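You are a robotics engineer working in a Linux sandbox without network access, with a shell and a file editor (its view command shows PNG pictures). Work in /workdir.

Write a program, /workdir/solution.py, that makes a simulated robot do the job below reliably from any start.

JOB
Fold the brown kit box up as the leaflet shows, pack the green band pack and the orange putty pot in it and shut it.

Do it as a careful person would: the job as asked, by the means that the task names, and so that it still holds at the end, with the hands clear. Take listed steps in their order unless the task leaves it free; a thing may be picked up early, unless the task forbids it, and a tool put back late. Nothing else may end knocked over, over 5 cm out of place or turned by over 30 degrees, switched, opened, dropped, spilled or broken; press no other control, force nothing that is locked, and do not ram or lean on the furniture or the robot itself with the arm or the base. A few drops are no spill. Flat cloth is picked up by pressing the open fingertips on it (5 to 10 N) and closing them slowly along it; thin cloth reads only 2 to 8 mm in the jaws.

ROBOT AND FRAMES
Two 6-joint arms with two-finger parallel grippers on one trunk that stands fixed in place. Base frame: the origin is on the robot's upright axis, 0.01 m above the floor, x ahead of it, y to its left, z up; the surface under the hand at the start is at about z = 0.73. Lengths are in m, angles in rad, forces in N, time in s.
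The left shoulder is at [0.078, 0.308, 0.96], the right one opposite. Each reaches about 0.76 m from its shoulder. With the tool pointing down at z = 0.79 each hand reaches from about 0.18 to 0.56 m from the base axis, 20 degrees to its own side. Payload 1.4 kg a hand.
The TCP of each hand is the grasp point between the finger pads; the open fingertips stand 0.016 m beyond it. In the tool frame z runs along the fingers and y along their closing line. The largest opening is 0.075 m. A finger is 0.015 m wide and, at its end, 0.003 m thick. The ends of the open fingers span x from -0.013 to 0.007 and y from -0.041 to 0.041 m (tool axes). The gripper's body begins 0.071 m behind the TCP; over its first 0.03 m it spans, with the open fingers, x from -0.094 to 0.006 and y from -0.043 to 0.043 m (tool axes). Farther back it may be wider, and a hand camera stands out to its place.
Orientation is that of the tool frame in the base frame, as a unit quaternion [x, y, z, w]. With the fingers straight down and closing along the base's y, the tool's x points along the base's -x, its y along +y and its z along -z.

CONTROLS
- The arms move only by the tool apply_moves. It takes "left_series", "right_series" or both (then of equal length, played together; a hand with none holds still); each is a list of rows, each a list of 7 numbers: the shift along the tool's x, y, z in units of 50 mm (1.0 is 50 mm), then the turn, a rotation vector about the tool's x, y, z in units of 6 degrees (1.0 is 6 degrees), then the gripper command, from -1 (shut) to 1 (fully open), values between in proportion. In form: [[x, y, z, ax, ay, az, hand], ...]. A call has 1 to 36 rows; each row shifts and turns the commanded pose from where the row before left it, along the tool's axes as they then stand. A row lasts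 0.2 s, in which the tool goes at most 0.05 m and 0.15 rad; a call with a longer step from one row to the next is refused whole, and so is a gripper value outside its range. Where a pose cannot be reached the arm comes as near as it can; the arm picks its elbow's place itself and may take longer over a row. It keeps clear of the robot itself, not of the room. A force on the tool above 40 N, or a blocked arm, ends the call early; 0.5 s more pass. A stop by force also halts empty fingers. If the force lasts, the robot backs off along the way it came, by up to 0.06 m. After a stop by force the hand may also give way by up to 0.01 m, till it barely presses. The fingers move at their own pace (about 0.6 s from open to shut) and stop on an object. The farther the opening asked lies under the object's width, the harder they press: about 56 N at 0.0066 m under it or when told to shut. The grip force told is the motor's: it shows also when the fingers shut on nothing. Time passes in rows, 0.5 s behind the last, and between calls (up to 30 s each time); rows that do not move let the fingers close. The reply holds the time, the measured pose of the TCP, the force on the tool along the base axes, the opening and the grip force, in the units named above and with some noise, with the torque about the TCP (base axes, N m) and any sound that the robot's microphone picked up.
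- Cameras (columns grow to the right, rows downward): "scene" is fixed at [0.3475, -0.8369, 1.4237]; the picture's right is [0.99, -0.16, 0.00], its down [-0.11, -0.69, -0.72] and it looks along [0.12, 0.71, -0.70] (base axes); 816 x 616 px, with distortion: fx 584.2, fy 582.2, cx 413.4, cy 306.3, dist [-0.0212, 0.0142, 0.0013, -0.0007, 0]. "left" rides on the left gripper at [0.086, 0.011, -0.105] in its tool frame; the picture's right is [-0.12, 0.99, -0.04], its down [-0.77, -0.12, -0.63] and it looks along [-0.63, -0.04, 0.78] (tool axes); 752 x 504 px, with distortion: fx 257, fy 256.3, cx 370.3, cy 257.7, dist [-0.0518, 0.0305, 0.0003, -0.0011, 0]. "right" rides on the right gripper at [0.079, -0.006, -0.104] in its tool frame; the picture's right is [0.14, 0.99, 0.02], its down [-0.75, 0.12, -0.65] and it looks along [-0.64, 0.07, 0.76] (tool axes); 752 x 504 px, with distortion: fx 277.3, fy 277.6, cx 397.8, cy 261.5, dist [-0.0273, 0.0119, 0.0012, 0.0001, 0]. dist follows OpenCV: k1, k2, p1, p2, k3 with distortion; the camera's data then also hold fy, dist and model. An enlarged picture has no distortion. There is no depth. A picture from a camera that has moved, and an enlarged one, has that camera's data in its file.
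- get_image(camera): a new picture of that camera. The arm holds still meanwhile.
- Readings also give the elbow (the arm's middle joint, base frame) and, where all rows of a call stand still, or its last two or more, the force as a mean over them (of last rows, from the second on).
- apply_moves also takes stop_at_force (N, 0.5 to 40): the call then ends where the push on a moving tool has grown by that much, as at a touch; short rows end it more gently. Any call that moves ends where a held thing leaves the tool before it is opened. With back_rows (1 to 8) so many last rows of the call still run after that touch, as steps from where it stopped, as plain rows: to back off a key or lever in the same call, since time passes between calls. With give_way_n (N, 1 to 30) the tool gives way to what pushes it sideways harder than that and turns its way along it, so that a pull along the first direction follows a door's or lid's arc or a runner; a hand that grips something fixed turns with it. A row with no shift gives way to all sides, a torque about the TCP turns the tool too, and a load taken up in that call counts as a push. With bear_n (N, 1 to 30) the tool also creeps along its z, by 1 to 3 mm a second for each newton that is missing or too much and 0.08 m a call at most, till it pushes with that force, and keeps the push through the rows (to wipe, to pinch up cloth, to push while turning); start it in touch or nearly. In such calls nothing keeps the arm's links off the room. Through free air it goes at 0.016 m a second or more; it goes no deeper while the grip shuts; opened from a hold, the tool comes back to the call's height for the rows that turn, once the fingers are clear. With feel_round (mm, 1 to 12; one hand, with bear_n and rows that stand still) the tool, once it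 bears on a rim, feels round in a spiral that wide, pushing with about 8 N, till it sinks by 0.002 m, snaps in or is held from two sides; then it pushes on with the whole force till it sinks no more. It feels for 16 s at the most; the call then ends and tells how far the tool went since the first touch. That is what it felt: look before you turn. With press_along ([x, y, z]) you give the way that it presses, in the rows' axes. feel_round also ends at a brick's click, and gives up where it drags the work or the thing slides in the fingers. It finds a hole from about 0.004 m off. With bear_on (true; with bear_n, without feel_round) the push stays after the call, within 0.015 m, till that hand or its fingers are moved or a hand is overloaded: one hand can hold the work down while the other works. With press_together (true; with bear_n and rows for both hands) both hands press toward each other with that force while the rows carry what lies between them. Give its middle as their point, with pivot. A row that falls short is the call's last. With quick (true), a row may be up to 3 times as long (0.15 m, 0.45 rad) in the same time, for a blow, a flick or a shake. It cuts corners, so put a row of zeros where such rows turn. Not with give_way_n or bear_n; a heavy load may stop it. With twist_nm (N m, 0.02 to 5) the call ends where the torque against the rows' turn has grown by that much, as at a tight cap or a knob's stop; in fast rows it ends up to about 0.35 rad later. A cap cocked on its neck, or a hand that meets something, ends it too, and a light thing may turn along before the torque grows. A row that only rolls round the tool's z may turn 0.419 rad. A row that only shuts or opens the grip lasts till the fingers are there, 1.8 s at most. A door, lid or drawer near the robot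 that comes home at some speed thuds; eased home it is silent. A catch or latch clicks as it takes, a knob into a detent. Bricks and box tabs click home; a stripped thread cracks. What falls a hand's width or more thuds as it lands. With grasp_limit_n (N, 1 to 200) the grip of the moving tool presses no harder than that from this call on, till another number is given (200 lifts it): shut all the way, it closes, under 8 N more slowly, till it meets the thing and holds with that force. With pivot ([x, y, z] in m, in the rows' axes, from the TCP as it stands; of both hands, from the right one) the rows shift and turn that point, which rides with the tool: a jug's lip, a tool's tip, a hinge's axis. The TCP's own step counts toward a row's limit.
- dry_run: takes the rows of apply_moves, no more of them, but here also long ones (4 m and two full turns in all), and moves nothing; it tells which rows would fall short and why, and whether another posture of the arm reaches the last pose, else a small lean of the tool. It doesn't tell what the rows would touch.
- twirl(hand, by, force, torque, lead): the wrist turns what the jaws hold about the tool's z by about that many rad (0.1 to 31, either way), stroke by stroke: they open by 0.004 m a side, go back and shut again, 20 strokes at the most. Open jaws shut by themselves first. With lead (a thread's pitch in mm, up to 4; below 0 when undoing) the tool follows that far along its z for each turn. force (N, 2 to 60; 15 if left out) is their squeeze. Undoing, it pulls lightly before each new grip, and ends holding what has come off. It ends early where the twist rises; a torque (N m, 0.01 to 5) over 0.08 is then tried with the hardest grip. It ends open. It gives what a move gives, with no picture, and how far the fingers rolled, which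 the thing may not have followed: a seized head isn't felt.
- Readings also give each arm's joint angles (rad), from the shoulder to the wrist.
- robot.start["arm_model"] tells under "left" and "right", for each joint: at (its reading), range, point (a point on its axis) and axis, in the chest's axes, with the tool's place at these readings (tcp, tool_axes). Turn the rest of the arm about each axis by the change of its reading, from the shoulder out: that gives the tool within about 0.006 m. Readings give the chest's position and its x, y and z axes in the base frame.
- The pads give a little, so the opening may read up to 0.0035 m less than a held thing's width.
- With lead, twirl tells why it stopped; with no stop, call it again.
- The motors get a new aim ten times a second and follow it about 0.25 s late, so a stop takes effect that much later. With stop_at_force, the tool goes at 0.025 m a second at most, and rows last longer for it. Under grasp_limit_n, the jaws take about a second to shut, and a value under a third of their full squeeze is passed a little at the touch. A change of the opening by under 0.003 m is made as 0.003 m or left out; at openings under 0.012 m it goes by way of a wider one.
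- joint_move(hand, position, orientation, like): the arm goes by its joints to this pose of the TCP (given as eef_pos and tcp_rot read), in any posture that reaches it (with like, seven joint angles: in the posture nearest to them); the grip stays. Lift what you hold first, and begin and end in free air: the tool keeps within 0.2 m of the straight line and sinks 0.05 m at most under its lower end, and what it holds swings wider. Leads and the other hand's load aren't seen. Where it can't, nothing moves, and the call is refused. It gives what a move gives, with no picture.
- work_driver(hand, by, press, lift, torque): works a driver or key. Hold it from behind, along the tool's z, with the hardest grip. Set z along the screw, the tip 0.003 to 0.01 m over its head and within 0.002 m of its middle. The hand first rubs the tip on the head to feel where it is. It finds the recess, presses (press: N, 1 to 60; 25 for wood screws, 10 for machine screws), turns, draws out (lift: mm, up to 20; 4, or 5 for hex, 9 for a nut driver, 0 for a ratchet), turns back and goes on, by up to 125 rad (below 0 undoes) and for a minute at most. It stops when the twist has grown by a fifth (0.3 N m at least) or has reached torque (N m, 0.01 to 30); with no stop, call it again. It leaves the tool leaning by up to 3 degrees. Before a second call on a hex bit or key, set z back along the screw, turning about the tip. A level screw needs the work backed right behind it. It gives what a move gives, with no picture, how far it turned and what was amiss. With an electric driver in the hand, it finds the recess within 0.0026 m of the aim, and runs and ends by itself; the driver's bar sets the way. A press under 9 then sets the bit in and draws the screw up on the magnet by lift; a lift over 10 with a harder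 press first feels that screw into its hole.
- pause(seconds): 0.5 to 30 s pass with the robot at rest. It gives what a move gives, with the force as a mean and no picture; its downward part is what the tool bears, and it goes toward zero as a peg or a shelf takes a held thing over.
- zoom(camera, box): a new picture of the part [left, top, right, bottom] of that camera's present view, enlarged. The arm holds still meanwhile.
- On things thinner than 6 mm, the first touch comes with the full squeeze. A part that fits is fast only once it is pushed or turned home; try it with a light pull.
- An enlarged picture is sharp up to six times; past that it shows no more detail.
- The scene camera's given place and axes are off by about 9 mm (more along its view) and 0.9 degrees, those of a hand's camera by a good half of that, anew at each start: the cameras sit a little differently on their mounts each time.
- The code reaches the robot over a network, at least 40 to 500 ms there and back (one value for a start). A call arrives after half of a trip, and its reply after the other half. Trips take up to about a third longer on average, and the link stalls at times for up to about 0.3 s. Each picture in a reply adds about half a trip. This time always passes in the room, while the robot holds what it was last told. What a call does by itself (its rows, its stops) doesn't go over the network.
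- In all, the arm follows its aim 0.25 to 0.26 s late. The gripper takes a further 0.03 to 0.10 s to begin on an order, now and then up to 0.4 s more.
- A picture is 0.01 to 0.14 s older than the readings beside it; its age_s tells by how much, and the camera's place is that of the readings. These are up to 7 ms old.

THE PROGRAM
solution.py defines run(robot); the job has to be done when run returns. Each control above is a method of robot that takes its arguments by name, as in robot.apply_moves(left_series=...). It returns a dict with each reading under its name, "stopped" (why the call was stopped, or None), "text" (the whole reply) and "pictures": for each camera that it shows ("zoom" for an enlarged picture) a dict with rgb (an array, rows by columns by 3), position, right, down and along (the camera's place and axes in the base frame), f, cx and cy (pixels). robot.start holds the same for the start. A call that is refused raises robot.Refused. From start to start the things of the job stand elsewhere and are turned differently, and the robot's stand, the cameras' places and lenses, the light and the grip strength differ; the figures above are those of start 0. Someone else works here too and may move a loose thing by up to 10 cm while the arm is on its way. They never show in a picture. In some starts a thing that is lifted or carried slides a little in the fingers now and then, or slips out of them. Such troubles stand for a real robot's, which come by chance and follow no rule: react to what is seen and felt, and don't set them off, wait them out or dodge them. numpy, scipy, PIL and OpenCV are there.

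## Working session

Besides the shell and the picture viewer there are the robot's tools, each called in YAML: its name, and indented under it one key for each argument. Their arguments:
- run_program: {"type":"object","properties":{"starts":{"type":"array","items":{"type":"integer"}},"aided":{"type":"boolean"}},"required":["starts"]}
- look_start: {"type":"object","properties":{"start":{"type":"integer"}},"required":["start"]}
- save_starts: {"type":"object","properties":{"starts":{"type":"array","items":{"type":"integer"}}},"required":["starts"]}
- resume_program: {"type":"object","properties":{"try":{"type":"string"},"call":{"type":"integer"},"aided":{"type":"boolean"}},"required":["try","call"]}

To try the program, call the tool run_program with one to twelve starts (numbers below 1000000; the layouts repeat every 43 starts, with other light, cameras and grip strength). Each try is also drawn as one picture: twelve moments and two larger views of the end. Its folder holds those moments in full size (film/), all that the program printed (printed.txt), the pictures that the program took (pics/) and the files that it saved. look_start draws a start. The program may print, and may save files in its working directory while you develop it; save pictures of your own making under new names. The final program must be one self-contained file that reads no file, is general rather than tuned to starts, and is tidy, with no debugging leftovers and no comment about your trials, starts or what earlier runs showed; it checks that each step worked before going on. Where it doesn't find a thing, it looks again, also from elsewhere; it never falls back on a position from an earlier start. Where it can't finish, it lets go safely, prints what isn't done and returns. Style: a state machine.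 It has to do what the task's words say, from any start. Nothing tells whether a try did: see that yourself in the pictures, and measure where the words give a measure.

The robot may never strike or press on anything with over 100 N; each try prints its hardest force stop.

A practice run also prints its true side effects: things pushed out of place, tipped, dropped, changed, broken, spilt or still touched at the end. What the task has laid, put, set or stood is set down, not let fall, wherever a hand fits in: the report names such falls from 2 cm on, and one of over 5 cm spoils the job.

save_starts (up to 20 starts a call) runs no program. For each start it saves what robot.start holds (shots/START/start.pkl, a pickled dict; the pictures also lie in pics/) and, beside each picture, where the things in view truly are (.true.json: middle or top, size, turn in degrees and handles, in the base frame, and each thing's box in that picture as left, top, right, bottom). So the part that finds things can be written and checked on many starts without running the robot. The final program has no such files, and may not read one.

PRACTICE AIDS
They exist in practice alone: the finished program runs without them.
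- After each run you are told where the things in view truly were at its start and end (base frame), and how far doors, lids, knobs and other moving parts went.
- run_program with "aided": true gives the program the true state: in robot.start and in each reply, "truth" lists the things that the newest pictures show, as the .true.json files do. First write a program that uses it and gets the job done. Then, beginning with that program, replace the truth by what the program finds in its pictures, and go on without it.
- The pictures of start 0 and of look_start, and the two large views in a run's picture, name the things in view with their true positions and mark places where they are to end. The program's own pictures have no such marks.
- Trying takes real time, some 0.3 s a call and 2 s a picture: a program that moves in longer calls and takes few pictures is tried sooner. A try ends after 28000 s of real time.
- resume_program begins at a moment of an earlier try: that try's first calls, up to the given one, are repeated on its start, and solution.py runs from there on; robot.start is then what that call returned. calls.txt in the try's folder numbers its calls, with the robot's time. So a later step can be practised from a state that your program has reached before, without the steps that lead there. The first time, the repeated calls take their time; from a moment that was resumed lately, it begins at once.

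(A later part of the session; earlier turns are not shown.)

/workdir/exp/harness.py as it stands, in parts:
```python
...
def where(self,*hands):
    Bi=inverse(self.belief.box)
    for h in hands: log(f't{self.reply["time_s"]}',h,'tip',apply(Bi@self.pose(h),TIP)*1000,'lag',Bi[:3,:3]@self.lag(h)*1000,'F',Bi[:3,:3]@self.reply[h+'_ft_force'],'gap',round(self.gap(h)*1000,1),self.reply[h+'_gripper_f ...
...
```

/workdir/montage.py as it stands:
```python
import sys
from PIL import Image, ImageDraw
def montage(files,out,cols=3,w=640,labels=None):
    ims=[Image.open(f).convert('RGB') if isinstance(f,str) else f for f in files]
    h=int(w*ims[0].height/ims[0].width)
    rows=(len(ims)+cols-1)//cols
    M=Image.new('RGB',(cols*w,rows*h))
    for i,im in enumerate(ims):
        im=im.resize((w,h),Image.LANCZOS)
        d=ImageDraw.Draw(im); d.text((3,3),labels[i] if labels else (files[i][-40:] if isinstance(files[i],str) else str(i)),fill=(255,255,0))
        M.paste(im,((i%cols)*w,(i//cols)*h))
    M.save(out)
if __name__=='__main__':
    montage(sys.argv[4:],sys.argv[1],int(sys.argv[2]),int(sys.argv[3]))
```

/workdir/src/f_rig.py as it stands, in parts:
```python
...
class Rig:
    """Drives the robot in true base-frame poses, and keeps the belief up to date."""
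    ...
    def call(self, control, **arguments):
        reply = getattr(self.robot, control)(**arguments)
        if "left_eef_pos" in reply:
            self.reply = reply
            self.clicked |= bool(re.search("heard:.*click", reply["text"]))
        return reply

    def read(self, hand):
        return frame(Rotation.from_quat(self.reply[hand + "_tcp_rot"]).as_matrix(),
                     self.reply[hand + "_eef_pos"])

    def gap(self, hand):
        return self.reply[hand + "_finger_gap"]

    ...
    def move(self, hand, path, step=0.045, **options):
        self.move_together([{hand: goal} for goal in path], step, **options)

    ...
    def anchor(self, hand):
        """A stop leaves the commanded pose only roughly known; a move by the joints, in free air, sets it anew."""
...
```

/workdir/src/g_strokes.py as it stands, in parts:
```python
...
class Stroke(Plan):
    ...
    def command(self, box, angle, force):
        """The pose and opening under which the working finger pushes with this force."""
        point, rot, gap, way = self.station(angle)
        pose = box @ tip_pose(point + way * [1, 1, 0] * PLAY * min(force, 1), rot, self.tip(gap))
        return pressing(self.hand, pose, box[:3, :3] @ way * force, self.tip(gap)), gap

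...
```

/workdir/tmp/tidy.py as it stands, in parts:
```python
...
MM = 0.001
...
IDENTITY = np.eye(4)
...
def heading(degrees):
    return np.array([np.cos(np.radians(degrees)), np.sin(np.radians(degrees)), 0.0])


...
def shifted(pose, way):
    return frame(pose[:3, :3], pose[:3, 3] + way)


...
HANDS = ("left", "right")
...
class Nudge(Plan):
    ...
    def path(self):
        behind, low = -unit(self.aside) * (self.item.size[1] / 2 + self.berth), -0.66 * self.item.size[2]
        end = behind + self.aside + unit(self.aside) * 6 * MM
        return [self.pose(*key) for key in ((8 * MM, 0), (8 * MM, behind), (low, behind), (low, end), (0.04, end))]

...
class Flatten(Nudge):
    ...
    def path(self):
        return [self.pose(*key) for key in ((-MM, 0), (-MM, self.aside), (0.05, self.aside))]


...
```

```bash
cd /workdir && cat src/k_job.py
```

```text
# ----------------------------------------------------------------------------
# The job, as a state machine
# ----------------------------------------------------------------------------

SIDES = ("near", "far")
EARS = ("far back ear", "near back ear", "far front ear", "near front ear")
HINGE = [(0,), (180,)]
RAISING = [(0, 0, 0), (5, 20, 15), (10, 42, 20), (30, 43, 20), (65, 44, 20), (90, 50, 22)]
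LIFTED, TUCKED_IN, SHUT_ANGLE = 9, 163, 177
NEAREST = 0.285

# Where the box should stand for a step (x, distance from the instruments, yaw), a spot beside
# the card that must be free for a fingertip, and how to vary the stand; lengths in mm.
NEARBY = np.array([(0, 0, 0), (0, 0, -10), (0, 0, 10), (25, 0, 0), (-25, 0, 0), (0, 35, 0), (0, -35, 0),
                   (-25, 0, -18), (25, 0, 18)])
AFAR = np.array([(0, 0, 0), (0, 100, 0), (-25, -60, 0), (0, 170, 0), (0, 100, 25), (0, 170, -25), (0, 230, 0)])
Place = collections.namedtuple("Place", "x distance yaw spot variations", defaults=[(0, 0), NEARBY])
WALL_PLACE = Place(395, 245, -6, (0, 200))
LID_PLACE = Place(385, 175, 3, (0, -315))
PACK_PLACE = Place(385, 175, 3, variations=AFAR)
SHUT_PLACE = Place(385, 232, 3)

# The angle at which a crease should rest, below which it is folded again, and below which it
# is of no use; the furthest that it can be folded; where the box is held; and where it stands.
Crease = collections.namedtuple("Crease", "rest good least furthest hold place")
CREASES = {
    "near": Crease(91, 79, 66, 153, ON_FLOOR, Place(405, 250, 8, (-153, 0))),
    "far": Crease(91, 79, 66, 153, ON_FLOOR, Place(385, 250, 5, (153, -30))),
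    "far back ear": Crease(92, 87, 78, 160, ANYWHERE, WALL_PLACE),
    "near back ear": Crease(92, 87, 78, 160, ANYWHERE, WALL_PLACE),
    "far front ear": Crease(78, 68, 58, 155, ANYWHERE, WALL_PLACE),
    "near front ear": Crease(78, 68, 58, 155, ANYWHERE, WALL_PLACE),
    "far wing": Crease(97, 91, 84, 172, ON_LID, Place(370, 115, 0, (142, -230))),
    "near wing": Crease(97, 91, 84, 172, ON_LID, Place(395, 115, 6, (-142, -230))),
    "flap": Crease(66, 56, 45, 150, ON_LID, Place(390, 115, 4, (0, -343))),
}


class Defeat(Exception):
    """The job cannot be finished."""


class Job(Packer):
    """Each state makes one step, or finds its part done, and gives the next state."""

    def __init__(self, robot):
        super().__init__(robot)
        self.tries, self.covered = collections.Counter(), []

    @property
    def walls(self):
        """The sides by which the box can be gripped."""
        return [side for side in SIDES if self.belief.angles[side] > 60]

    @property
    def cover(self):
        """How far the lid has come over, from 0 where it lies flat to 180 where it is level on top."""
        return self.belief.angles["back"] + self.belief.angles["lid"]

    def run(self):
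        state, upset = self.survey, False
        try:
            while state:
                try:
                    if upset:
                        self.recover()
                    upset = False
                    state = state()
                    checkpoint(self, state)
                except (Trouble, self.robot.Refused) as trouble:
                    log('TROUBLE', trouble)
                    upset = True
                    self.count(state.__name__, 10, trouble)
        except Defeat as defeat:
            print("Not done: %s, and all that follows it (%s)." % (state.__doc__.lower().rstrip("."), defeat))
        self.withdraw()

    def count(self, what, most, complaint):
        """Counts a try at something, and gives the number of earlier ones."""
        self.tries[what] += 1
        if self.tries[what] > most:
            raise Defeat(complaint)
        return self.tries[what] - 1

    def let_go(self):
        """Frees and lifts the working hand and then the holding one; a carried item is kept."""
        holding, self.hold = self.hold and self.hold.hand, None
        for hand in sorted(HANDS, key=lambda name: name == holding):
            gap = SHUT if self.carrying(hand) else min(self.gap(hand) + 0.015, OPEN)
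            rise = self.table + 0.11 - apply(self.pose(hand), TIP)[2]
            if rise > 0:
                with contextlib.suppress(Trouble):
                    self.move(hand, [self.pose(hand), gap, gap, shifted(self.pose(hand), rise * Z)], 0.015)
        if self.taken and not self.carrying(self.taken.hand):
            self.taken.item.fallen, self.taken = True, None

    def withdraw(self):
        """Gets the hands clear; a carried item is set down first, if it can be where it was taken."""
        quietly = contextlib.suppress(Trouble, self.robot.Refused)
        self.let_go()
        take = self.taken
        if take:
            with quietly:
                self.carry(take.pose(0.05))
            with quietly:
                pose = self.aim(take.hand)
                self.set_down(shifted(pose, apply(take.pose(0) - pose, TIP) * Z), take.gap, 0.05)
        for hand in HANDS:
            with quietly:
                self.park(hand)

    def recover(self):
        """After a step has gone wrong: gets clear and sees anew where the box is and how it is folded."""
        self.let_go()
        self.rehearsed = []
        if self.map and not self.taken:
            for hand in HANDS:
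                with contextlib.suppress(Trouble):
                    self.park(hand)
            self.belief.loosen_box(8 * MM, 3)
            if self.tries["fold", COVER]:
                self.inspect_lid()
            else:
                self.inspect(self.expected)

    def inspect(self, folds):
        """Looks at the box with each hand's camera in turn."""
        frames = panel_frames(self.belief.angles)
        target = np.mean([0 * Z] + [apply(frames[name], PANELS[name].hinge) for name in folds], 0) * [1, 1, 0]
        self.lift_off()
        turn = CHANCE.uniform(-25, 25)
        views = [self.peer(hand, apply(self.belief.box, target), turn) for hand in HANDS]
        self.take_in(views, folds, True)
        for item in self.loose:
            self.sight(item, views)

    def inspect_lid(self):
        """Sees how far the lid is shut, with the hands clear of wherever it may stand."""
        swing = [apply(self.belief.box @ panel_frame(name, {**self.belief.angles, "back": back, "lid": lid}),
                       PANELS[name].outline)
                 for name in COVER for back, lid in ((40, 20), (50, 40), (65, 55), (88, 65), (90, 90))]
        for hand in HANDS:
            self.park(hand)
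        views, turn = [self.picture("scene")], CHANCE.uniform(-25, 25)
        self.obstacles["lid"] = np.vstack(swing)
        try:
            for hand in HANDS:
                with contextlib.suppress(NoRoom):
                    views.append(self.peer(hand, self.belief.box[:3, 3], turn))
        finally:
            del self.obstacles["lid"]
        self.take_in(views, ANY_COVER)
        if self.cover > TUCKED_IN:
            self.belief.expect("flap", 88, 3)
            self.belief.loosen_box(4 * MM, 1.5)
            self.take_in(views, NEARLY_SHUT)

    def crowding(self, stand, spot):
        """By how much, at this stand, the card lacks free table, and a spot beside it."""
        belief = self.belief
        rim = np.vstack([a + (np.roll(a, 1, 0) - a) * share for a in outlines(belief.angles)
                         for share in (0, 0.33, 0.67)])
        rim, pose = rim[rim[:, 2] < 0.025], belief.box_at(stand)
        spot = apply(pose, [(*spot, 0)] * np.array(MM))
        return np.maximum([6 * MM - self.map.clearance(apply(pose, rim)).min(),
                           -self.map.clearance(apply(blend(belief.box, pose, 0.5), rim)).min() / 2,
                           0.1 - self.map.support(pose[:3, 3]),
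                           18 * MM - self.map.clearance(spot).min(), 14 * MM - self.map.support(spot).min()], 0)

    def stands(self, place):
        """Free stands for the box near a place; first the present one, if it is nearly as good."""
        def misfit(stand, wish):
            distance = self.map.before_fence(stand * (1, 1, 0))
            return np.r_[((stand[0] / MM, distance / MM, stand[2]) - wish) / (20, 20, 7),
                         self.crowding(stand, place.spot) / (5 * MM)]

        for number, wish in enumerate(place[:3] + place.variations):
            ideal = np.array([wish[0] * MM, self.map.before_fence(wish[0] * MM * X) - wish[1] * MM, wish[2]])
            best = min((least_squares(misfit, ideal + offset, x_scale=(0.02, 0.02, 7), diff_step=0.01, args=(wish,))
                        for offset in block((-0.02, 0.02), (-0.02, 0.02), (-8, 8))), key=lambda result: result.cost)
            if number == 0 and (misfit(self.belief.stand, wish) ** 2).sum() / 2 < best.cost + 1.5:
                yield self.belief.stand
            yield best.x

    def edge_out(self, best, place, step):
        """Searches round the best rehearsal's stand for more room, letting the card brush what lies beside it."""
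        def merit(rehearsal):
            return min(rehearsal.room, 0) - self.crowding(rehearsal.stand, place.spot).sum() / 8

        for _ in range(40):
            stand = best.stand + CHANCE.normal(0, (12 * MM, 20 * MM, 5))
            if best.room < TIGHT / 2 and self.crowding(stand, place.spot).max() < 24 * MM:
                best = max(best, Rehearsal(self, stand, step), key=merit)
                log('edged', (best.stand * [1000, 1000, 1]).round(), round(best.room * 1000, 1), round(self.crowding(best.stand, place.spot).max() * 1000))
        return best

    def perform(self, place, step):
        """Makes a step, after sliding the box to where the hands have room for it."""
        belief, rehearsals = self.belief, []
        for stand in self.stands(place) if self.walls else [belief.stand]:
            rehearsals.append(Rehearsal(self, stand, step))
            log('stand', (stand * [1000, 1000, 1]).round(), round(rehearsals[-1].room * 1000, 1), round(self.crowding(stand, place.spot).max() * 1000))
            if rehearsals[-1].room > (4 * rehearsals[-1].elsewhere - 0.7 * len(rehearsals)) * MM:
                break
        best = max(rehearsals, key=lambda rehearsal: rehearsal.room - 2.5 * MM * rehearsal.elsewhere)
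        if best.room < TIGHT and self.walls:
            best = self.edge_out(best, place, step)
        if best.room < TIGHT:
            raise NoRoom("the hands have no room for the next step")
        if best.elsewhere:
            self.shift(self.walls, best.stand)
        self.rehearsed = best.plans if (np.abs(belief.stand - best.stand) < (8 * MM, 8 * MM, 2.5)).all() else []
        return step(self)

    def wanting(self, names):
        """Those of these creases that have to be folded further."""
        return [name for name in names if self.belief.angles[name]
                < (CREASES[name].good if self.tries["fold", name] < 2 else CREASES[name].least)]

    def next_stroke(self, name):
        """Lifts a flat panel off the table, or folds it so far that it springs back to its rest."""
        crease = CREASES[name]
        peak = min(ELASTIC + crease.rest / self.keep, crease.furthest)
        if name in EARS:
            return lambda hands: hands.tuck(name, BEHIND_WALL if self.clicked else crease.hold, peak)
        if self.belief.angles[name] > LIFTED:
            return lambda hands: hands.push((name,), HINGE, crease.hold, peak, 7.5 if name in SIDES else 6)
        force = min((8 if name == "flap" else 9) + self.tries["lift", name], 14)
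        return lambda hands: hands.prise((name,), HINGE, crease.hold, force)

    def crease(self, name):
        """Makes the next stroke on a crease, and learns how much of a fold the card keeps."""
        crease, belief = CREASES[name], self.belief
        reached = self.perform(crease.place, self.next_stroke(name))
        if belief.doubt(name) > 4 and (reached or belief.angles[name] <= LIFTED):
            self.inspect({name: ANY_ANGLE})
        if reached is None:
            self.count(("lift", name), 8, "the %s panel does not lift" % name)
            return
        self.count(("fold", name), 5, "the %s panel does not stay folded" % name)
        if belief.angles[name] > 0.6 * crease.rest and reached > 90:
            self.keep = np.clip(belief.angles[name] / (reached - ELASTIC), 0.4, 0.8)

    def survey(self):
        """Finding the box."""
        belief = self.belief
        if locate_box(belief, [self.overview(), *map(self.picture, HANDS)], np.arange(0, 360, 4), {}) < 0.6:
            for hand in HANDS:
                self.travel(hand, forward(hand, PARKED[hand] * CHANCE.uniform(0.3, 1, 6)), OPEN)
            raise Trouble("no flat box is to be seen")
        sides = apply(belief.box, np.vstack(outlines({})))[:, 1]
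        self.obstacles = {"left": block((0, 1), (sides.max(), 1), (0, self.table + 0.125)),
                          "right": block((0.2, 1), (-1, sides.min()), (0, self.table + 0.07))}
        views = self.calibrate("right") + self.calibrate("left")
        self.park("left")
        views.append(self.overview())
        fit_box(belief, views[-1:])
        self.map = TableMap(belief, views)
        self.obstacles = dict(self.map.pieces)
        for item in self.items:
            self.sight(item, views)
        self.covered = cloth_on_flap(belief, views)
        log('covered', len(self.covered))
        return self.sides

    def bring_out(self):
        """Sliding the blank out to where both hands have room."""
        def unease(stand):
            return self.crowding(stand, CREASES["far"].place.spot).sum() - stand[0] / 5

        stands = [self.belief.stand + distance * heading(bearing)
                  for distance in np.arange(30, 91, 10) * MM for bearing in range(-45, 46, 15)]
        self.tries["drag"] += 1
        with contextlib.suppress(NoRoom):
            self.drag(min(stands, key=unease))
        return self.look_at_flap if len(self.covered) else self.sides

    def uncover(self):
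        """Drawing the blank from under a cloth."""
        belief = self.belief
        covered, self.covered = self.covered, []
        distance = min(0.06, self.map.before_fence(belief.box[:3, 3]) - 0.205)

        def ease(stand):
            room = Rehearsal(self, belief.stand, lambda hands: hands.draw_out(self.walls, covered, stand)).room
            log('draw', stand * 1000, room * 1000, self.crowding(stand, (0, 0)) * 1000)
            return min(room, ENOUGH) - self.crowding(stand, (0, 0)).sum() / 2

        if len(covered):
            self.tries["draw"] += 1
            stands = [belief.stand + distance * heading(belief.yaw + bearing) for bearing in (90, 75, 105, 120)]
            with contextlib.suppress(NoRoom):
                self.draw_out(self.walls, covered, max(stands, key=ease))
        return self.look_at_flap

    def look_at_flap(self):
        """Seeing that the blank lies free."""
        view = self.peer("right", apply(self.belief.box, PANELS["flap"].hinge))
        self.covered = cloth_on_flap(self.belief, [view])
        log('covered', len(self.covered))
        return self.sides

    def sides(self):
        """Folding the sides up."""
        def ease(side):
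            room = Rehearsal(self, self.belief.stand, self.next_stroke(side)).room
            return min(room, ENOUGH) - self.crowding(self.belief.stand, CREASES[side].place.spot).sum() / 2

        if not self.walls and self.belief.stand[0] < NEAREST and len(self.covered) < 8 and self.tries["drag"] < 3:
            return self.bring_out
        if self.walls and len(self.covered) >= (1, 6, np.inf)[self.tries["draw"]]:
            return self.uncover
        order = sorted(SIDES, key=self.belief.angles.get, reverse=True)
        if self.belief.angles[order[0]] <= LIFTED:
            order.sort(key=ease, reverse=True)
        return self.fold_all(order, self.sides, self.ears)

    def fold_all(self, names, this, following):
        wanting = self.wanting(names)
        if wanting:
            self.crease(wanting[0])
        return this if wanting else following

    def ears(self):
        """Turning the ears in."""
        if not self.wanting(EARS):
            self.inspect({})
        return self.fold_all(EARS, self.ears, self.front)

    def front(self):
        """Rolling the front wall over till its tabs click."""
        if self.clicked:
            self.note_tabs()
            return self.back_ears
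        behind, angles = ((-65, 65), (-65, 0)), self.belief.angles
        rolled = sum(angles[name] for name in FRONT)
        height = apply(panel_frame("inner", angles), PANELS["inner"].spot(PANELS["inner"].length))[2]
        if rolled > 245:
            self.count(("press", FRONT), 3, "the tabs do not click")
            self.perform(WALL_PLACE, Hands.press_home)
        elif rolled > 120:
            self.count(("unroll", FRONT), 5, "the front wall does not open again")
            self.perform(WALL_PLACE, lambda hands: hands.unroll(behind))
        elif height < 9 * MM:
            force = 8 + self.count(("lift", FRONT), 6, "the front wall does not lift") / 2
            self.perform(WALL_PLACE, lambda hands: hands.prise(FRONT, RAISING, behind, force, 70))
        elif height > 38 * MM and angles["front"] < 30 and self.tries["hoist"] < self.tries["roll", FRONT]:
            self.tries["hoist"] += 1
            self.perform(WALL_PLACE, lambda hands: hands.push(FRONT[:1], HINGE, behind, 86, 4.5, Hoist))
        elif rolled < (35 if self.tries["fold", FRONT] > 1 else 56):
            self.count(("fold", FRONT), 6, "the front wall does not stay up")
            self.perform(WALL_PLACE, lambda hands: hands.push(FRONT, RAISING, behind, 140, 6))
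        else:
            self.count(("roll", FRONT), 7, "the tabs do not click")
            self.perform(WALL_PLACE, lambda hands: hands.roll(((-65, 65), (-200, 0))))
        return self.front

    def back_ears(self):
        """Turning in a back ear that has been pushed out again."""
        self.inspect({})
        for ear in EARS[:2]:
            if self.belief.angles[ear] < 85 and self.tries["fold", ear] < 4:
                with contextlib.suppress(NoRoom):
                    self.crease(ear)
        return self.wings

    def wings(self):
        """Creasing the lid's wings and flap."""
        return self.fold_all(["far wing", "near wing", "flap"], self.wings, self.back)

    def back(self):
        """Raising the back wall and the lid."""
        if self.belief.angles["back"] > 22:
            return self.pack
        if self.cover < 10:
            earlier = self.count(("lift", LID), 5, "the lid does not lift")
            spots = (-45, 45), (20, 50)
            self.perform(LID_PLACE, lambda hands: hands.prise(LID, HINGE, spots, 7 + earlier / 2, 40 + 2 * earlier))
        else:
            self.count(("fold", LID), 4, "the back wall does not stay up")
            self.perform(LID_PLACE, Hands.raise_back)
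        return self.back

    def pack(self):
        """Packing the band pack and the putty pot clear of the lid's wings and flap."""
        if self.taken:
            self.put()
        for item in self.loose:
            item.fallen &= self.tries["pack"] < 6
            self.seek(item)
        if not self.loose:
            return self.shut
        self.count("take", 12, "the %s cannot be taken" % self.loose[0].name)
        for item in self.loose:
            if item.inside is not None:
                item.leeway += 2 * MM
        steps = [functools.partial(Packer.fetch, item=item) for item in self.loose]
        if steps[1:]:
            steps.sort(key=lambda step: Rehearsal(self, self.belief.stand, step).strain)
        self.perform(PACK_PLACE, steps[0])
        return self.pack

    def shut(self):
        """Shutting the lid."""
        self.locked = tuple(ROLLED) + EARS
        if self.cover < 51 and self.tries["fold", LID] < 3:
            self.tries["fold", LID] += 1
            self.perform(LID_PLACE, Hands.raise_back)
            return self.shut
        if self.cover > TUCKED_IN:
            self.count(("press", COVER), 3, "the lid does not go right down")
            self.press_lid()
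        else:
            self.count(("fold", COVER), 6, "the lid does not stay shut")
            self.perform(SHUT_PLACE, Hands.shut_lid)
        return self.check

    def check(self):
        """Seeing that the lid stays shut."""
        self.inspect_lid()
        return None if self.cover > SHUT_ANGLE else self.shut


def run(robot):
    Job(robot).run()
```

```bash
cd /workdir && cat > tmp/inbox.py <<'E'
import sys,glob,os,numpy as np,cv2
from PIL import Image
sys.path.insert(0,'.')
from montage import montage
run=sys.argv[1]; fs=[];ls=[]
back=int(sys.argv[2]) if len(sys.argv)>2 else 0
for d in sorted(glob.glob(f'runs/{run}_start*'),key=lambda s:int(s.split('start')[1])):
    P=sorted(glob.glob(d+'/pics/*.png'),key=lambda s:int(os.path.basename(s).split('_')[0]))
    for p in P[::-1][2:]:
        if 'zoom' in p or 'scene' in p: continue
        h=cv2.cvtColor(np.array(Image.open(p).convert('RGB')),cv2.COLOR_RGB2HSV)[60:440,150:620]
        g=((h[...,0]>45)&(h[...,0]<85)&(h[...,1]>110)&(h[...,2]>40)).sum()
        o=((h[...,0]>5)&(h[...,0]<22)&(h[...,1]>185)&(h[...,2]>90)).sum()
        if g>1500 and o>800: break
    fs.append(p); ls.append(p[5:])
montage(fs,'tmp/m.png',4,480,ls)
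E
rm -f tmp/m.png; python3 tmp/inbox.py 100
```

```text
(no output)
```

View /workdir/tmp/m.png

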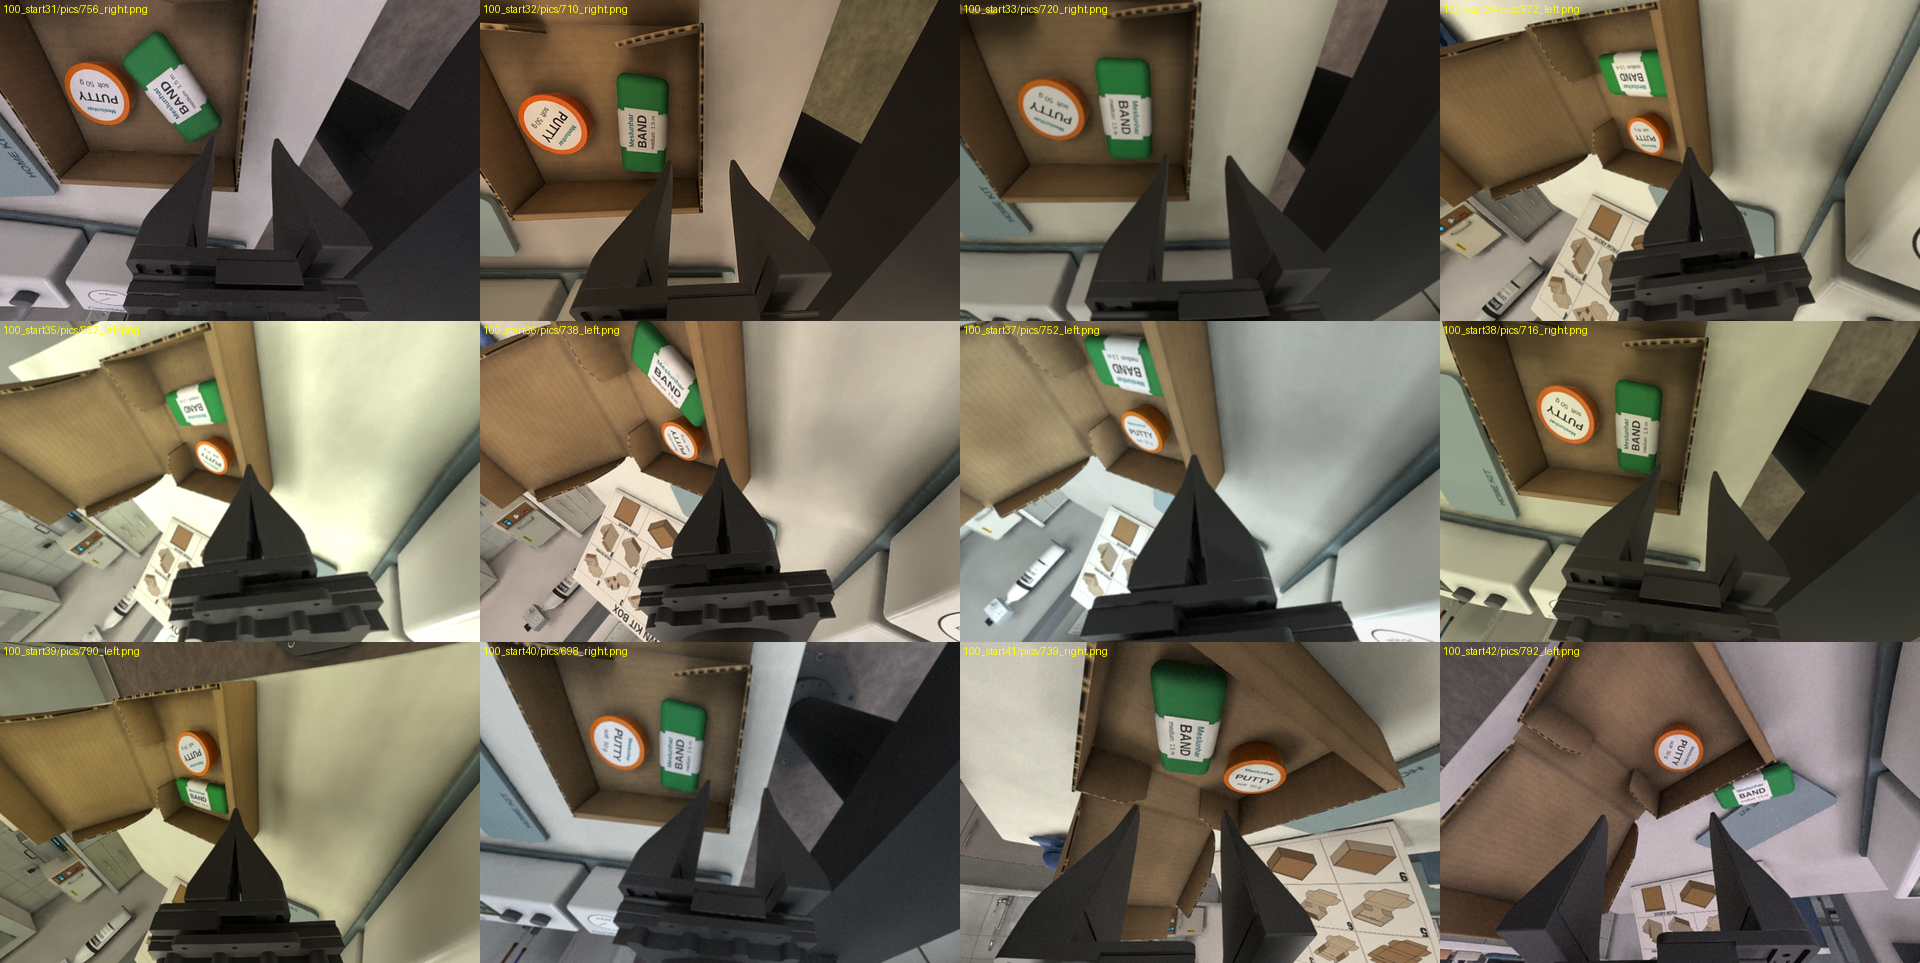

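```bash
cd /workdir && grep -n "def where" -B1 -A22 exp/*.py dev.py | head -50; for f in runs/09[6-9]_start*/log.txt; do awk -v f=$f '/Nudge/{n=$0; on=1} on&&/tip /{print substr(f,6,14), substr(n,index(n,"Nudge"),34), "|", substr($0,1,150); on=0}' $f; done | head -60
```

```text
exp/harness.py-26-Rig.call=call
exp/harness.py:27:def where(self,*hands):
exp/harness.py-28-    Bi=inverse(self.belief.box)
exp/harness.py-29-    for h in hands: log(f't{self.reply["time_s"]}',h,'tip',apply(Bi@self.pose(h),TIP)*1000,'lag',Bi[:3,:3]@self.lag(h)*1000,'F',Bi[:3,:3]@self.reply[h+'_ft_force'],'gap',round(self.gap(h)*1000,1),self.reply[h+'_gripper_force'],'tilt',np.degrees((Bi@self.pose(h))[:2,2]*-1))
exp/harness.py-30-Rig.where=where
exp/harness.py-31-def _vget(self):
exp/harness.py-32-    d={k:v for k,v in self.__dict__.items() if k not in('smooth','debug','rgb','hidden','contrast')}
exp/harness.py-33-    d['jpg']=cv2.imencode('.jpg',self.rgb,[cv2.IMWRITE_JPEG_QUALITY,96,cv2.IMWRITE_JPEG_SAMPLING_FACTOR,cv2.IMWRITE_JPEG_SAMPLING_FACTOR_444])[1];d['hid']=cv2.imencode('.png',self.hidden)[1];return d
exp/harness.py-34-def _vset(d):
exp/harness.py-35-    v=View.__new__(View);d=dict(d);v.rgb=cv2.imdecode(d.pop('jpg'),1);v.hidden=cv2.imdecode(d.pop('hid'),0);v.__dict__.update(d);v.smooth=cv2.GaussianBlur(v.rgb.astype(np.float32),(0,0),0.8)+8;return v
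exp/harness.py-36-def report(belief,views,folds,share,found):
exp/harness.py-37-    pickle.dump(dict(belief=copy.deepcopy(belief.__dict__),views=[_vget(v) for v in views],truth=dict(_T),folds=folds),open(f'fit{_N[0]:03d}.pkl','wb'))
exp/harness.py-38-    A=found.angles
exp/harness.py-39-    s=' '.join(f"{_short(n)}={A[n]:.0f}"+(f"~{found.doubt(n):.0f}" if found.doubt(n)>3 else '')+(f"/{_T[n]['now']:.0f}" if n in _T else '') for n in HINGES if n in folds or n in _T and abs(A[n]-_T[n]['now'])>4)
exp/harness.py-40-    b=_T.get('B')
exp/harness.py-41-    log('fit',''.join(v.name[0] for v in views),f'{share:.2f}',(found.box[:2,3]*1000).round(0),f'{found.yaw:.0f}',*(['d',((found.box[:3,3]-b['centre'])*1000).round(0),round((found.yaw-b['yaw'])%360-180),f"tilt{b['tilt']}" if b['tilt'] else ''] if b else []),s,*_moved())
exp/harness.py-42-    _T.clear()
exp/harness.py-43-def _moved():
exp/harness.py-44-    t=_T.get('blue shorts')
exp/harness.py-45-    if t:
exp/harness.py-46-        c=np.array(t['centre'][:2])*1000;_S.setdefault('sh0',c)
exp/harness.py-47-        if np.abs(c-_S.setdefault('sh',c)).max()>4: _S['sh']=c;yield f"SHORTS {c-_S['sh0']}"
exp/harness.py-48-def report_item(item,pose,share):
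exp/harness.py-49-    t=_T.get(item.name)
096_start114/l Nudge left v9 t2 l45 | #762 t1663.2 left tip [240.1  82.7  28.2] lag [ 1.3 -0.1  7.1] F [-3.9  2.1  6.9] gap 0.0 36.1 tilt [-37.6  15. ]
096_start114/l Nudge left v11 t5 l43 | #784 t1737.2 left tip [243.9 193.1  28.7] lag [ 1.5 -0.9  6.2] F [-0.2 -0.5  6.8] gap 0.0 41.4 tilt [-37.2  13.3]
096_start114/l Nudge left v19 t20 l32 | #811 t1822.0 left tip [196.6  11.5  27.5] lag [ 1.4 -0.5  7.6] F [0.5 0.4 7.1] gap 0.0 41.3 tilt [-29.2   8.3]
096_start138/l Nudge right v18 t59 l54 | #719 t1542.5 right tip [290.9 227.9  32. ] lag [ 7.5 -0.4  8.3] F [-7.2 -3.   5.2] gap 0.0 38.2 tilt [-34.6 -31.7]
096_start149/l Nudge left v38 t77 l59 | #716 t1427.9 left tip [317.3  41.1  27.7] lag [ 3.1 -3.5  8.7] F [-7.   3.9  6. ] gap 0.0 45.6 tilt [-47.6 -13.7]
096_start149/l Nudge left v4 t0 l52 | #730 t1455.3 left tip [297.1  51.8  28.2] lag [ 2.  -4.6  8.7] F [-3.3  0.6  4.1] gap 0.0 45.6 tilt [-43.3  13.5]
096_start149/l Nudge left v2 t-5 l38 | #754 t1520.7 left tip [227.4  91.3   7.1] lag [-2.3  1.5  8.9] F [-8.6  3.   8.7] gap 74.5 0.0 tilt [-28.8 -30.2]
096_start97/lo Nudge left v-4 t4 l38 | #681 t1452.4 left tip [220.4  46.6  27.7] lag [-1.   2.7  4.5] F [-1.4  1.   9.8] gap 0.0 37.7 tilt [-29.4  18.6]
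097_start131/l Nudge left v7 t8 l40 | #664 t1263.2 left tip [239.  180.8  26.6] lag [-1.9  1.1  3.9] F [-4.5  3.2  7. ] gap 0.0 34.5 tilt [-33.7  14.5]
097_start132/l Nudge left v19 t21 l38 | #653 t1254.3 left tip [258.2  64.   26.4] lag [-0.6 -0.6  6.1] F [-3.3  1.1  6.9] gap 0.0 38.5 tilt [-35.2   3.1]
097_start133/l Nudge right v22 t32 l44 | #713 t1398.7 right tip [250.9  35.9  31.4] lag [-2.4 -0.4  4. ] F [-8.7 -5.7  6.1] gap 0.0 38.4 tilt [-27.6 -28.5]
097_start134/l Nudge left v-1 t0 l31 | #673 t1212.8 left tip [235.   94.6  26.1] lag [1.  1.2 4.7] F [ 3.6 -1.4  6.8] gap 0.0 42.5 tilt [-28.6   7. ]
097_start139/l Nudge right v18 t72 l59 | #712 t1538.0 right tip [319.3 160.5  35.8] lag [6.5 1.3 8.3] F [-6.5 -2.6  5. ] gap 0.0 35.8 tilt [-39. -31.]
097_start139/l Nudge right v-15 t-30 l52 | #735 t1611.9 right tip [279.9 152.7  37.8] lag [7.  4.4 9.1] F [-0.3 -0.4  3.6] gap 0.0 36.5 tilt [-45.5  -6.5]
097_start144/l Nudge left v16 t27 l45 | #690 t1291.4 left tip [292.4   9.   24.5] lag [-1.9 -2.5  4.4] F [-3.8  0.3  6.5] gap 0.0 39.7 tilt [-39.8   7.8]
097_start147/l Nudge left v29 t-9 l26 | #661 t1443.8 left tip [ 60.  333.   24.7] lag [-1.2 -2.4  5.3] F [-0.2 -0.9  7.1] gap 0.0 37.2 tilt [-22.1 -11.5]
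098_start131/l Nudge left v34 t19 l42 | #710 t1368.9 left tip [246.   86.8  29.5] lag [-0.1  2.3  2.8] F [-2.9  0.5 10. ] gap 0.0 36.3 tilt [-37.7  -3.7]
098_start149/l Nudge left v39 t77 l59 | #649 t1309.7 left tip [321.6  39.6  31.6] lag [ 0.7 -2.7  8.3] F [-3.   1.   5.2] gap 0.0 40.6 tilt [-48.2 -11.5]
098_start149/l Nudge left v12 t0 l52 | #662 t1336.0 left tip [299.8  46.3  30.5] lag [ 3.7 -2.5  9.1] F [-4.8  2.2  4.1] gap 0.0 41.0 tilt [-45.   10.5]
098_start150/l Nudge left v7 t1 l52 | #688 t1414.5 left tip [287.   73.4  33.6] lag [ 5.2 -4.7  9.4] F [-4.1  1.8  4.2] gap 0.0 39.4 tilt [-43.3  16.4]
098_start52/lo Nudge right v15 t48 l50 | #701 t1342.5 right tip [281.2  43.5  32. ] lag [5.3 1.1 6.5] F [-4.9 -2.   6.1] gap 0.0 40.4 tilt [-34.2 -28.6]
099_start131/l Nudge left v32 t23 l41 | #682 t1251.6 left tip [242.   79.3  29.7] lag [-3.  -2.   3.1] F [ 0.9 -0.5  7. ] gap 0.0 41.0 tilt [-37.8  -1.4]
099_start150/l Nudge left v5 t6 l51 | #670 t1366.7 left tip [304.4 180.8  26.6] lag [ 2.1 -2.2  9.3] F [0.2 0.  3.9] gap 0.0 36.5 tilt [-42.3  17.4]
099_start88/lo Nudge left v14 t-12 l41 | #733 t1606.6 left tip [238.8  77.5  27.4] lag [ 1.2 -0.6  5. ] F [-1.4  0.2  9.4] gap 0.0 40.8 tilt [-35.9  10.1]
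099_start97/lo Nudge left v6 t-6 l36 | #662 t1305.5 left tip [221.6  55.2  27.9] lag [-1.9 -0.6  5.7] F [-9.8  5.   6.7] gap 0.0 38.8 tilt [-31.1  12.7]
```

```bash
cd /workdir && cat mk && sed -n 1,26p exp/harness.py && sed -n 48,90p exp/harness.py && cat exp/job.py && grep -n "^TIP\|^def lowest_tip" -A6 src/*.py | head -40; ls shots | tr '\n' ' '; sed -n 22,125p src/c_belief.py
```

```text
#!/bin/bash
cd /workdir; cat src/[a-z]_*.py exp/harness.py $1 > solution.py; echo "CK='$2'" >> solution.py; python3 -m py_compile solution.py


import pickle, os, time, traceback, copy, base64
np.set_printoptions(precision=1,suppress=True,linewidth=200)
VERB=1;SHOW=None
_log=open('log.txt','w');_N=[0];_T={}
def log(*a): print(f'#{_N[0]}',*a,file=_log,flush=True)
_NAMES={'right side':'near','left side':'far','back wall':'back','front wall':'front','wall top':'rim','inner wall':'inner','lid':'lid','lid flap':'flap','right lid wing':'near wing','left lid wing':'far wing','right back ear':'near back ear','left back ear':'far back ear','right front ear':'near front ear','left front ear':'far front ear','brown kit box':'B'}
def _short(n): return ''.join(w[0] for w in n.split()) if ' ' in n else n
_S={}
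def _new(n,v):
    if abs(_S.get(n,0)-v)>2: _S[n]=v;return True
def _truth(r):
    T={}
    for t in r.get('truth') or []:
        n=t['name'].replace('brown kit box ','');T[_NAMES.get(n,n)]=t
    return T
_call=Rig.call
def call(self,control,**a):
    r=_call(self,control,**a);_N[0]+=1
    if control in('get_image','zoom'): _T.update(_truth(r))
    elif control!='dry_run':
        ex=[l for l in r['text'].split('\n') if not l.startswith(('stops so','left_','right_','time_s','chest','left joints','right joints'))]
        if ex or r['stopped']: log('TEXT',r['stopped'],ex)
    return r
Rig.call=call
def report_item(item,pose,share):
    t=_T.get(item.name)
    if pose is not None: log('item',item.name[:5],round(share,2),(pose[:3,3]*1000).round(),round(bearing_of(pose[:3,0])),*([np.array(t['centre'])*1000,t['yaw'],t.get('tilt')] if t else []))
def checkpoint(g,state):
    g.state=state and state.__name__;g.__dict__.pop('survey',0);save(g,g.state)
    if g.state==globals().get('UNTIL',0): raise SystemExit
class _P(pickle.Pickler):
    def persistent_id(s,o):
        if o is _ROBOT[0]: return ('robot',)
        if isinstance(o,View): return ('view',_vget(o))
        if isinstance(o,type) and globals().get(o.__name__) is o and o.__module__==__name__: return ('cls',o.__name__)
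class _U(pickle.Unpickler):
    def persistent_load(s,p): return _ROBOT[0] if p[0]=='robot' else _vset(p[1]) if p[0]=='view' else globals()[p[1]]
_ROBOT=[None]
def save(obj,tag=''):
    with open(f'ck{_N[0]:03d}.pkl','wb') as f: _P(f).dump((obj,_N[0]))
    log('CK',tag,f't{obj.reply["time_s"]:.0f}')
def restore(robot,path):
    _ROBOT[0]=robot;obj,_N[0]=_U(open('/workdir/runs/'+path,'rb')).load();return obj
def run(robot):
    _ROBOT[0]=robot
    try: main(robot)
    except SystemExit: pass
    except Exception: log(traceback.format_exc())
def main(robot):
    if 'FAKE' in globals() or not CK: g=Job(robot)
    else:
        g=restore(robot,CK);g.call('pause',seconds=.5);g.survey=getattr(g,g.state)
    g.run()
def ang(g,*cams):
    if not VERB: return
    for c in cams: g.call('get_image',camera=c)
    s=' '.join(f"{_short(n)}={_T[n]['now']:.1f}" for n in HINGES if n in _T and _new(n,_T[n]['now']));_T.clear();log(f't{g.reply["time_s"]}',s)
def fine(g,cam,*names):
    g.call('get_image',camera=cam);log('A',*(f"{_short(n)}={_T[n]['now']:.0f}" for n in names or FRONT+('near','far') if n in _T));_T.clear()
_REH=[0];_ri=Rehearsal.__init__
def _rinit(*a):
    _REH[0]=1
    try: _ri(*a)
    finally: _REH[0]=0
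Rehearsal.__init__=_rinit
def log_team(teams):
    if not _REH[0] or 'FAKE' in globals() and teams and teams[0].room<0: log('rehearsed' if _REH[0] else 'roomiest', *(teams and (round(teams[0].room * 1000, 1), round(teams[0].cost * 1000), *teams[0].plans, *[why(o) for o in teams[0].options if teams[0].room < 0])))
VERB=0
src/a_geom.py:98:TIP = np.array([0.001, 0.0, 0.016])
src/a_geom.py-99-SHOULDER = {"left": np.array([0.06, 0.3, 0.96]), "right": np.array([0.06, -0.3, 0.96])}
src/a_geom.py-100-JOINT_POINTS = np.array([[0, 0, 0], [0.02, 0, 0], [0.02, 0, 0.264], [0.265, 0, 0.324],
src/a_geom.py-101-                         [0.339, 0, 0.324], [0.339, 0, 0.324]])
src/a_geom.py-102-JOINT_AXES = np.array([Z, Y, Y, Y, Z, X])
src/a_geom.py-103-JOINT_PIVOTS = [pivot(*joint) for joint in zip(JOINT_POINTS, JOINT_AXES)]
src/a_geom.py-104-JOINT_LOW = np.array([-2.58, -1.536, -1.0, -1.536, -1.536, -2.059])
--
src/a_geom.py:120:def lowest_tip(rot, y=0.0):
src/a_geom.py-121-    """The point across a fingertip's flat end that meets the table first."""
src/a_geom.py-122-    return np.array([0.0015 - 0.0055 * np.clip(rot[2, 0] * 20, -1, 1), y, TIP[2]])
src/a_geom.py-123-
src/a_geom.py-124-
src/a_geom.py-125-def link_frames(hand, joints):
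src/a_geom.py-126-    out, pose = [], frame(None, SHOULDER[hand])
0 1 10 11 12 13 14 15 16 17 18 19 2 3 4 5 6 7 8 9 class Belief:
    """One Gaussian over all that is not read exactly."""

    def __init__(self, start):
        links = np.tile([0.002] * 3 + [0.005] * 3, (6, 1))
        links[0, :3], links[:4, 3] = 0.006, 0.012
        links[:, 3:] += JOINT_AXES * np.array([0.008, 0.025, 0.03, 0.06, 0.02, 0.05])[:, None]
        spreads = {"box": [0.1, 0.1, 0.015, 0.001, 0.001, 1.0],
                   "angles": [0.3] * len(HINGES),
                   "scene": [0.006, 0.006, 0.015, 0.012, 0.012, 0.012]}
        self.mount = {}
        for hand in HANDS:
            spreads[hand + " links"] = links.ravel()
            spreads[hand + " sag"] = [1e-5, 0.002, 0.004, 0.01, 0.012, 1e-5]
            spreads[hand + " gain"] = [0.012, 0.008, 0.01, 0.008, 0.008, 0.006]
            spreads[hand] = [0.004, 0.004, 0.007, 0.008, 0.008, 0.009]
            model = start["arm_model"][hand]
            tool = frame(nearest_rotation(model["tool_axes"]), start[hand + "_eef_pos"])
            self.mount[hand] = inverse(tool) @ View(hand, start["pictures"][hand]).read
        spreads.update({hand + " play": JOINT_PLAY for hand in HANDS})
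        self.part, at = {}, 0
        for name, values in spreads.items():
            self.part[name] = np.arange(at, at + len(values))
            at += len(values)
        self.mean = np.r_[0.4, -0.15, 0.737, np.zeros(at - 3)]
        self.cov = np.diag(np.concatenate(list(spreads.values())) ** 2)

    def values(self, name):
        return self.mean[self.part[name]]

    @property
    def box(self):
        x, y, z, roll, pitch, yaw = self.values("box")
        return frame(rodrigues([roll, pitch, 0]) @ rodrigues(yaw * Z), (x, y, z))

    @property
    def yaw(self):
        return np.degrees(self.values("box")[5])

    @property
    def stand(self):
        return np.array([*self.values("box")[:2], self.yaw])

    def box_at(self, stand):
        return frame(spin(Z, stand[2]), (*stand[:2], self.values("box")[2]))

    @property
    def angles(self):
        return dict(zip(HINGES, self.values("angles")))

    def index(self, hinge):
        return self.part["angles"][HINGES.index(hinge)]

    def doubt(self, hinge):
        return np.sqrt(self.cov[self.index(hinge), self.index(hinge)])

    def forget(self, index, value, spread):
        self.mean[index] = value
        self.cov[index, :] = self.cov[:, index] = 0
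        self.cov[index, index] = spread ** 2

    def expect(self, hinge, degrees, spread):
        self.forget(self.index(hinge), degrees, spread)

    def expect_box(self, x, y, yaw, spread, turn):
        self.forget(0, x, spread)
        self.forget(1, y, spread)
        self.forget(5, np.radians(yaw), np.radians(turn))

    def loosen_box(self, spread, turn):
        self.expect_box(*self.box[:2, 3], self.yaw, spread, turn)

    def loosen_arm(self, hand, times=1):
        """Forgets that part of the joints' errors which holds for one posture only."""
        for index, spread in zip(self.part[hand + " play"], times * JOINT_PLAY):
            self.forget(index, 0, spread)

    def links(self, hand, read):
        """The true link frames when the tool is read at this pose."""
        joints = solve_joints(hand, read)[0]
        joints = (joints + self.values(hand + " play") + self.values(hand + " sag") * weight_torques(hand, joints)
                  + self.values(hand + " gain") * (joints - JOINT_USUAL))
        errors = self.values(hand + " links").reshape(6, 6)
        out, pose = [], frame(None, SHOULDER[hand])
        for point, axis, angle, error in zip(JOINT_POINTS, JOINT_AXES, joints, errors):
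            rot = rodrigues(error[3:]) @ rodrigues(axis * angle)
            pose = pose @ frame(rot, point + error[:3] - rot @ point)
            out.append(pose)
        return out

    def true_pose(self, hand, read):
        solved = forward(hand, solve_joints(hand, read)[0])
        return self.links(hand, read)[-1] @ TOOL_AT_ZERO @ inverse(solved) @ read

    def read_pose(self, hand, true):
        """The reading at which the tool truly has this pose."""
        read = true
        for _ in range(3):
            read = read @ inverse(self.true_pose(hand, read)) @ true
        return read

    def tool_slopes(self, hand, read):
        """The tool's base-frame twist per unit of each unknown."""
        slopes = np.zeros((6, len(self.mean)))
```

```bash
cd /workdir && cat > exp/nud.py <<'E'
MODE='plain'
class _B:
    def true_pose(s,h,r): return r
    read_pose=true_pose
    box=IDENTITY
def main(robot):
    g=Rig.__new__(Rig);g.robot=robot;g.belief=_B();g.clicked=False;g.adrift=set();h='right'
    g.reply=robot.start
    g.command={k:g.read(k) for k in HANDS};g.opening={k:g.gap(k) for k in HANDS};g.opening[h]=0
    g.where(h);touch=g.read(h);log(touch[:3,:3]*100,g.reply['right_joint angles'])
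    def band():
        g.call('get_image',camera=h);t=_T.get('green band pack');log('band',t and (np.array(t['centre'])*1000,t['yaw'],t.get('tilt')));return t
    def zoom(): g.call('zoom',camera='scene',box=[380,130,680,360])
    t=band();zoom()
    g.move(h,[shifted(touch,0.02*Z)],0.006)
    g.command[h]=shifted(touch,0.014*Z);g.adrift.add(h);g.anchor(h);g.where(h)
    d=heading(t['yaw']+90) if abs(heading(t['yaw']+90)[0])>.7 else heading(t['yaw'])
    d=-d*np.sign(d[0]);rot=touch[:3,:3]
    berth=(9+7.5*max(rot[:,2]@d/rot[2,2],0))*MM;log(d*100,berth*1000)
    behind=-d*(0.023+berth);low=-0.012*Z
    g.move(h,[shifted(touch,8*MM*Z),shifted(touch,8*MM*Z+behind),shifted(touch,low+behind)],0.006);g.where(h);band()
    for k in range(1,9):
        g.move(h,[shifted(touch,low+behind+d*k*0.0115)],0.006);g.where(h);band()
        if k%2==0: zoom()
E
./mk exp/nud.py
```

```text
(no output)
```

resume_program:
  try: "100_start42"
  call: 717
  aided: true

```text
start 42: the program ran to its end; ended at 1449 s after 26 calls; force stops 0; side effects: kit band is still touched; picture: runs/101_start42/film.png
truly, at the start (base frame, m): brown kit box middle [0.45, -0.186, 0.742], turned -167.0 degrees; green band pack middle [0.65, 0.006, 0.759], turned 90.0 degrees; brown kit box inside top [0.451, -0.188, 0.743], turned -167.0 degrees; orange putty pot middle [0.673, -0.119, 0.762], turned -52.0 degrees; brown kit box right side middle [0.335, -0.213, 0.742], turned to 0.0 degrees (shut 90.0, open 0.0); brown kit box right back ear middle [0.359, -0.318, 0.742], turned to 0.0 degrees (shut 90.0, open 0.0); blue plug middle [0.345, 0.387, 0.757], turned 86.0 degrees; red plug middle [0.344, 0.356, 0.757], turned -91.0 degrees; brown kit box right front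 ear middle [0.311, -0.108, 0.742], turned to 0.0 degrees (shut 90.0, open 0.0); black plug middle [0.342, 0.325, 0.757], turned 87.0 degrees; yellow plug middle [0.341, 0.294, 0.757], turned 86.0 degrees; brown kit box back wall middle [0.475, -0.292, 0.742], turned to 0.0 degrees (shut 90.0, open 0.0); green plug middle [0.339, 0.263, 0.757], turned 87.0 degrees; brown kit box front wall middle [0.426, -0.081, 0.742], turned to 0.0 degrees (shut 90.0, open 0.0); brown kit box wall top middle [0.419, -0.052, 0.742], turned to -0.0 degrees (shut 90.0, open 0.0); brown kit box right lid wing middle [0.394, -0.42, 0.742], turned to -0.0 degrees (shut 90.0, open 0.0)
truly, at the end (base frame, m): brown kit box middle [0.386, -0.067, 0.742], turned -175.0 degrees; green band pack middle [0.585, 0.002, 0.757], turned 89.0 degrees; brown kit box inside top [0.386, -0.069, 0.743], turned -175.0 degrees; orange putty pot middle [0.422, -0.065, 0.755], turned -53.0 degrees; kit goods board middle [0.661, -0.043, 0.745], turned -78.0 degrees; brown kit box left side middle [0.478, -0.06, 0.768], turned to 89.0 degrees (shut 90.0, open 0.0); brown kit box left front ear middle [0.442, 0.016, 0.769], turned to 89.6 degrees (shut 90.0, open 0.0); muscle stimulator middle [0.694, 0.159, 0.799], turned 177.0 degrees; brown kit box inner wall middle [0.38, 0.007, 0.769], turned to 96.2 degrees (shut 90.0, open 0.0); brown kit box front wall middle [0.379, 0.014, 0.768], turned to 89.5 degrees (shut 90.0, open 0.0); brown kit box wall top middle [0.38, 0.011, 0.795], turned to 82.9 degrees (shut 90.0, open 0.0); suction unit middle [0.434, 0.17, 0.799], turned 177.0 degrees; brown kit box left lid wing middle [0.483, -0.197, 0.858], turned to 91.0 degrees (shut 90.0, open 0.0); green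 lead middle [0.568, 0.252, 0.753]; electrotherapy board middle [0.568, 0.254, 0.745], turned 177.0 degrees; brown kit box back wall middle [0.394, -0.168, 0.76], turned to 42.2 degrees (shut 90.0, open 0.0)
truly, parts that move: brown kit box right side turns from 90 (shut) to 0 (open) degrees: 0 at the start, 0 to 146.7 on the way, 90 at the end; brown kit box right back ear turns from 90 (shut) to 0 (open) degrees: 0 at the start, -27.9 to 160.4 on the way, 93.4 at the end; brown kit box right front ear turns from 90 (shut) to 0 (open) degrees: 0 at the start, -27.9 to 123.9 on the way, 89.6 at the end; brown kit box back wall turns from 90 (shut) to 0 (open) degrees: 0 at the start, -4.5 to 90.7 on the way, 42.2 at the end; brown kit box front wall turns from 90 (shut) to 0 (open) degrees: 0 at the start, 0 to 94.1 on the way, 89.5 at the end; brown kit box wall top turns from 90 (shut) to 0 (open) degrees: -0 at the start, -0.2 to 84.5 on the way, 82.9 at the end; brown kit box right lid wing turns from 90 (shut) to 0 (open) degrees: -0 at the start, -0 to 155.8 on the way, 90.8 at the end; brown kit box inner wall turns from 90 (shut) to 0 (open) degrees: -0 at the start, -0 to 122.4 on the way, 96.2 at the end
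```

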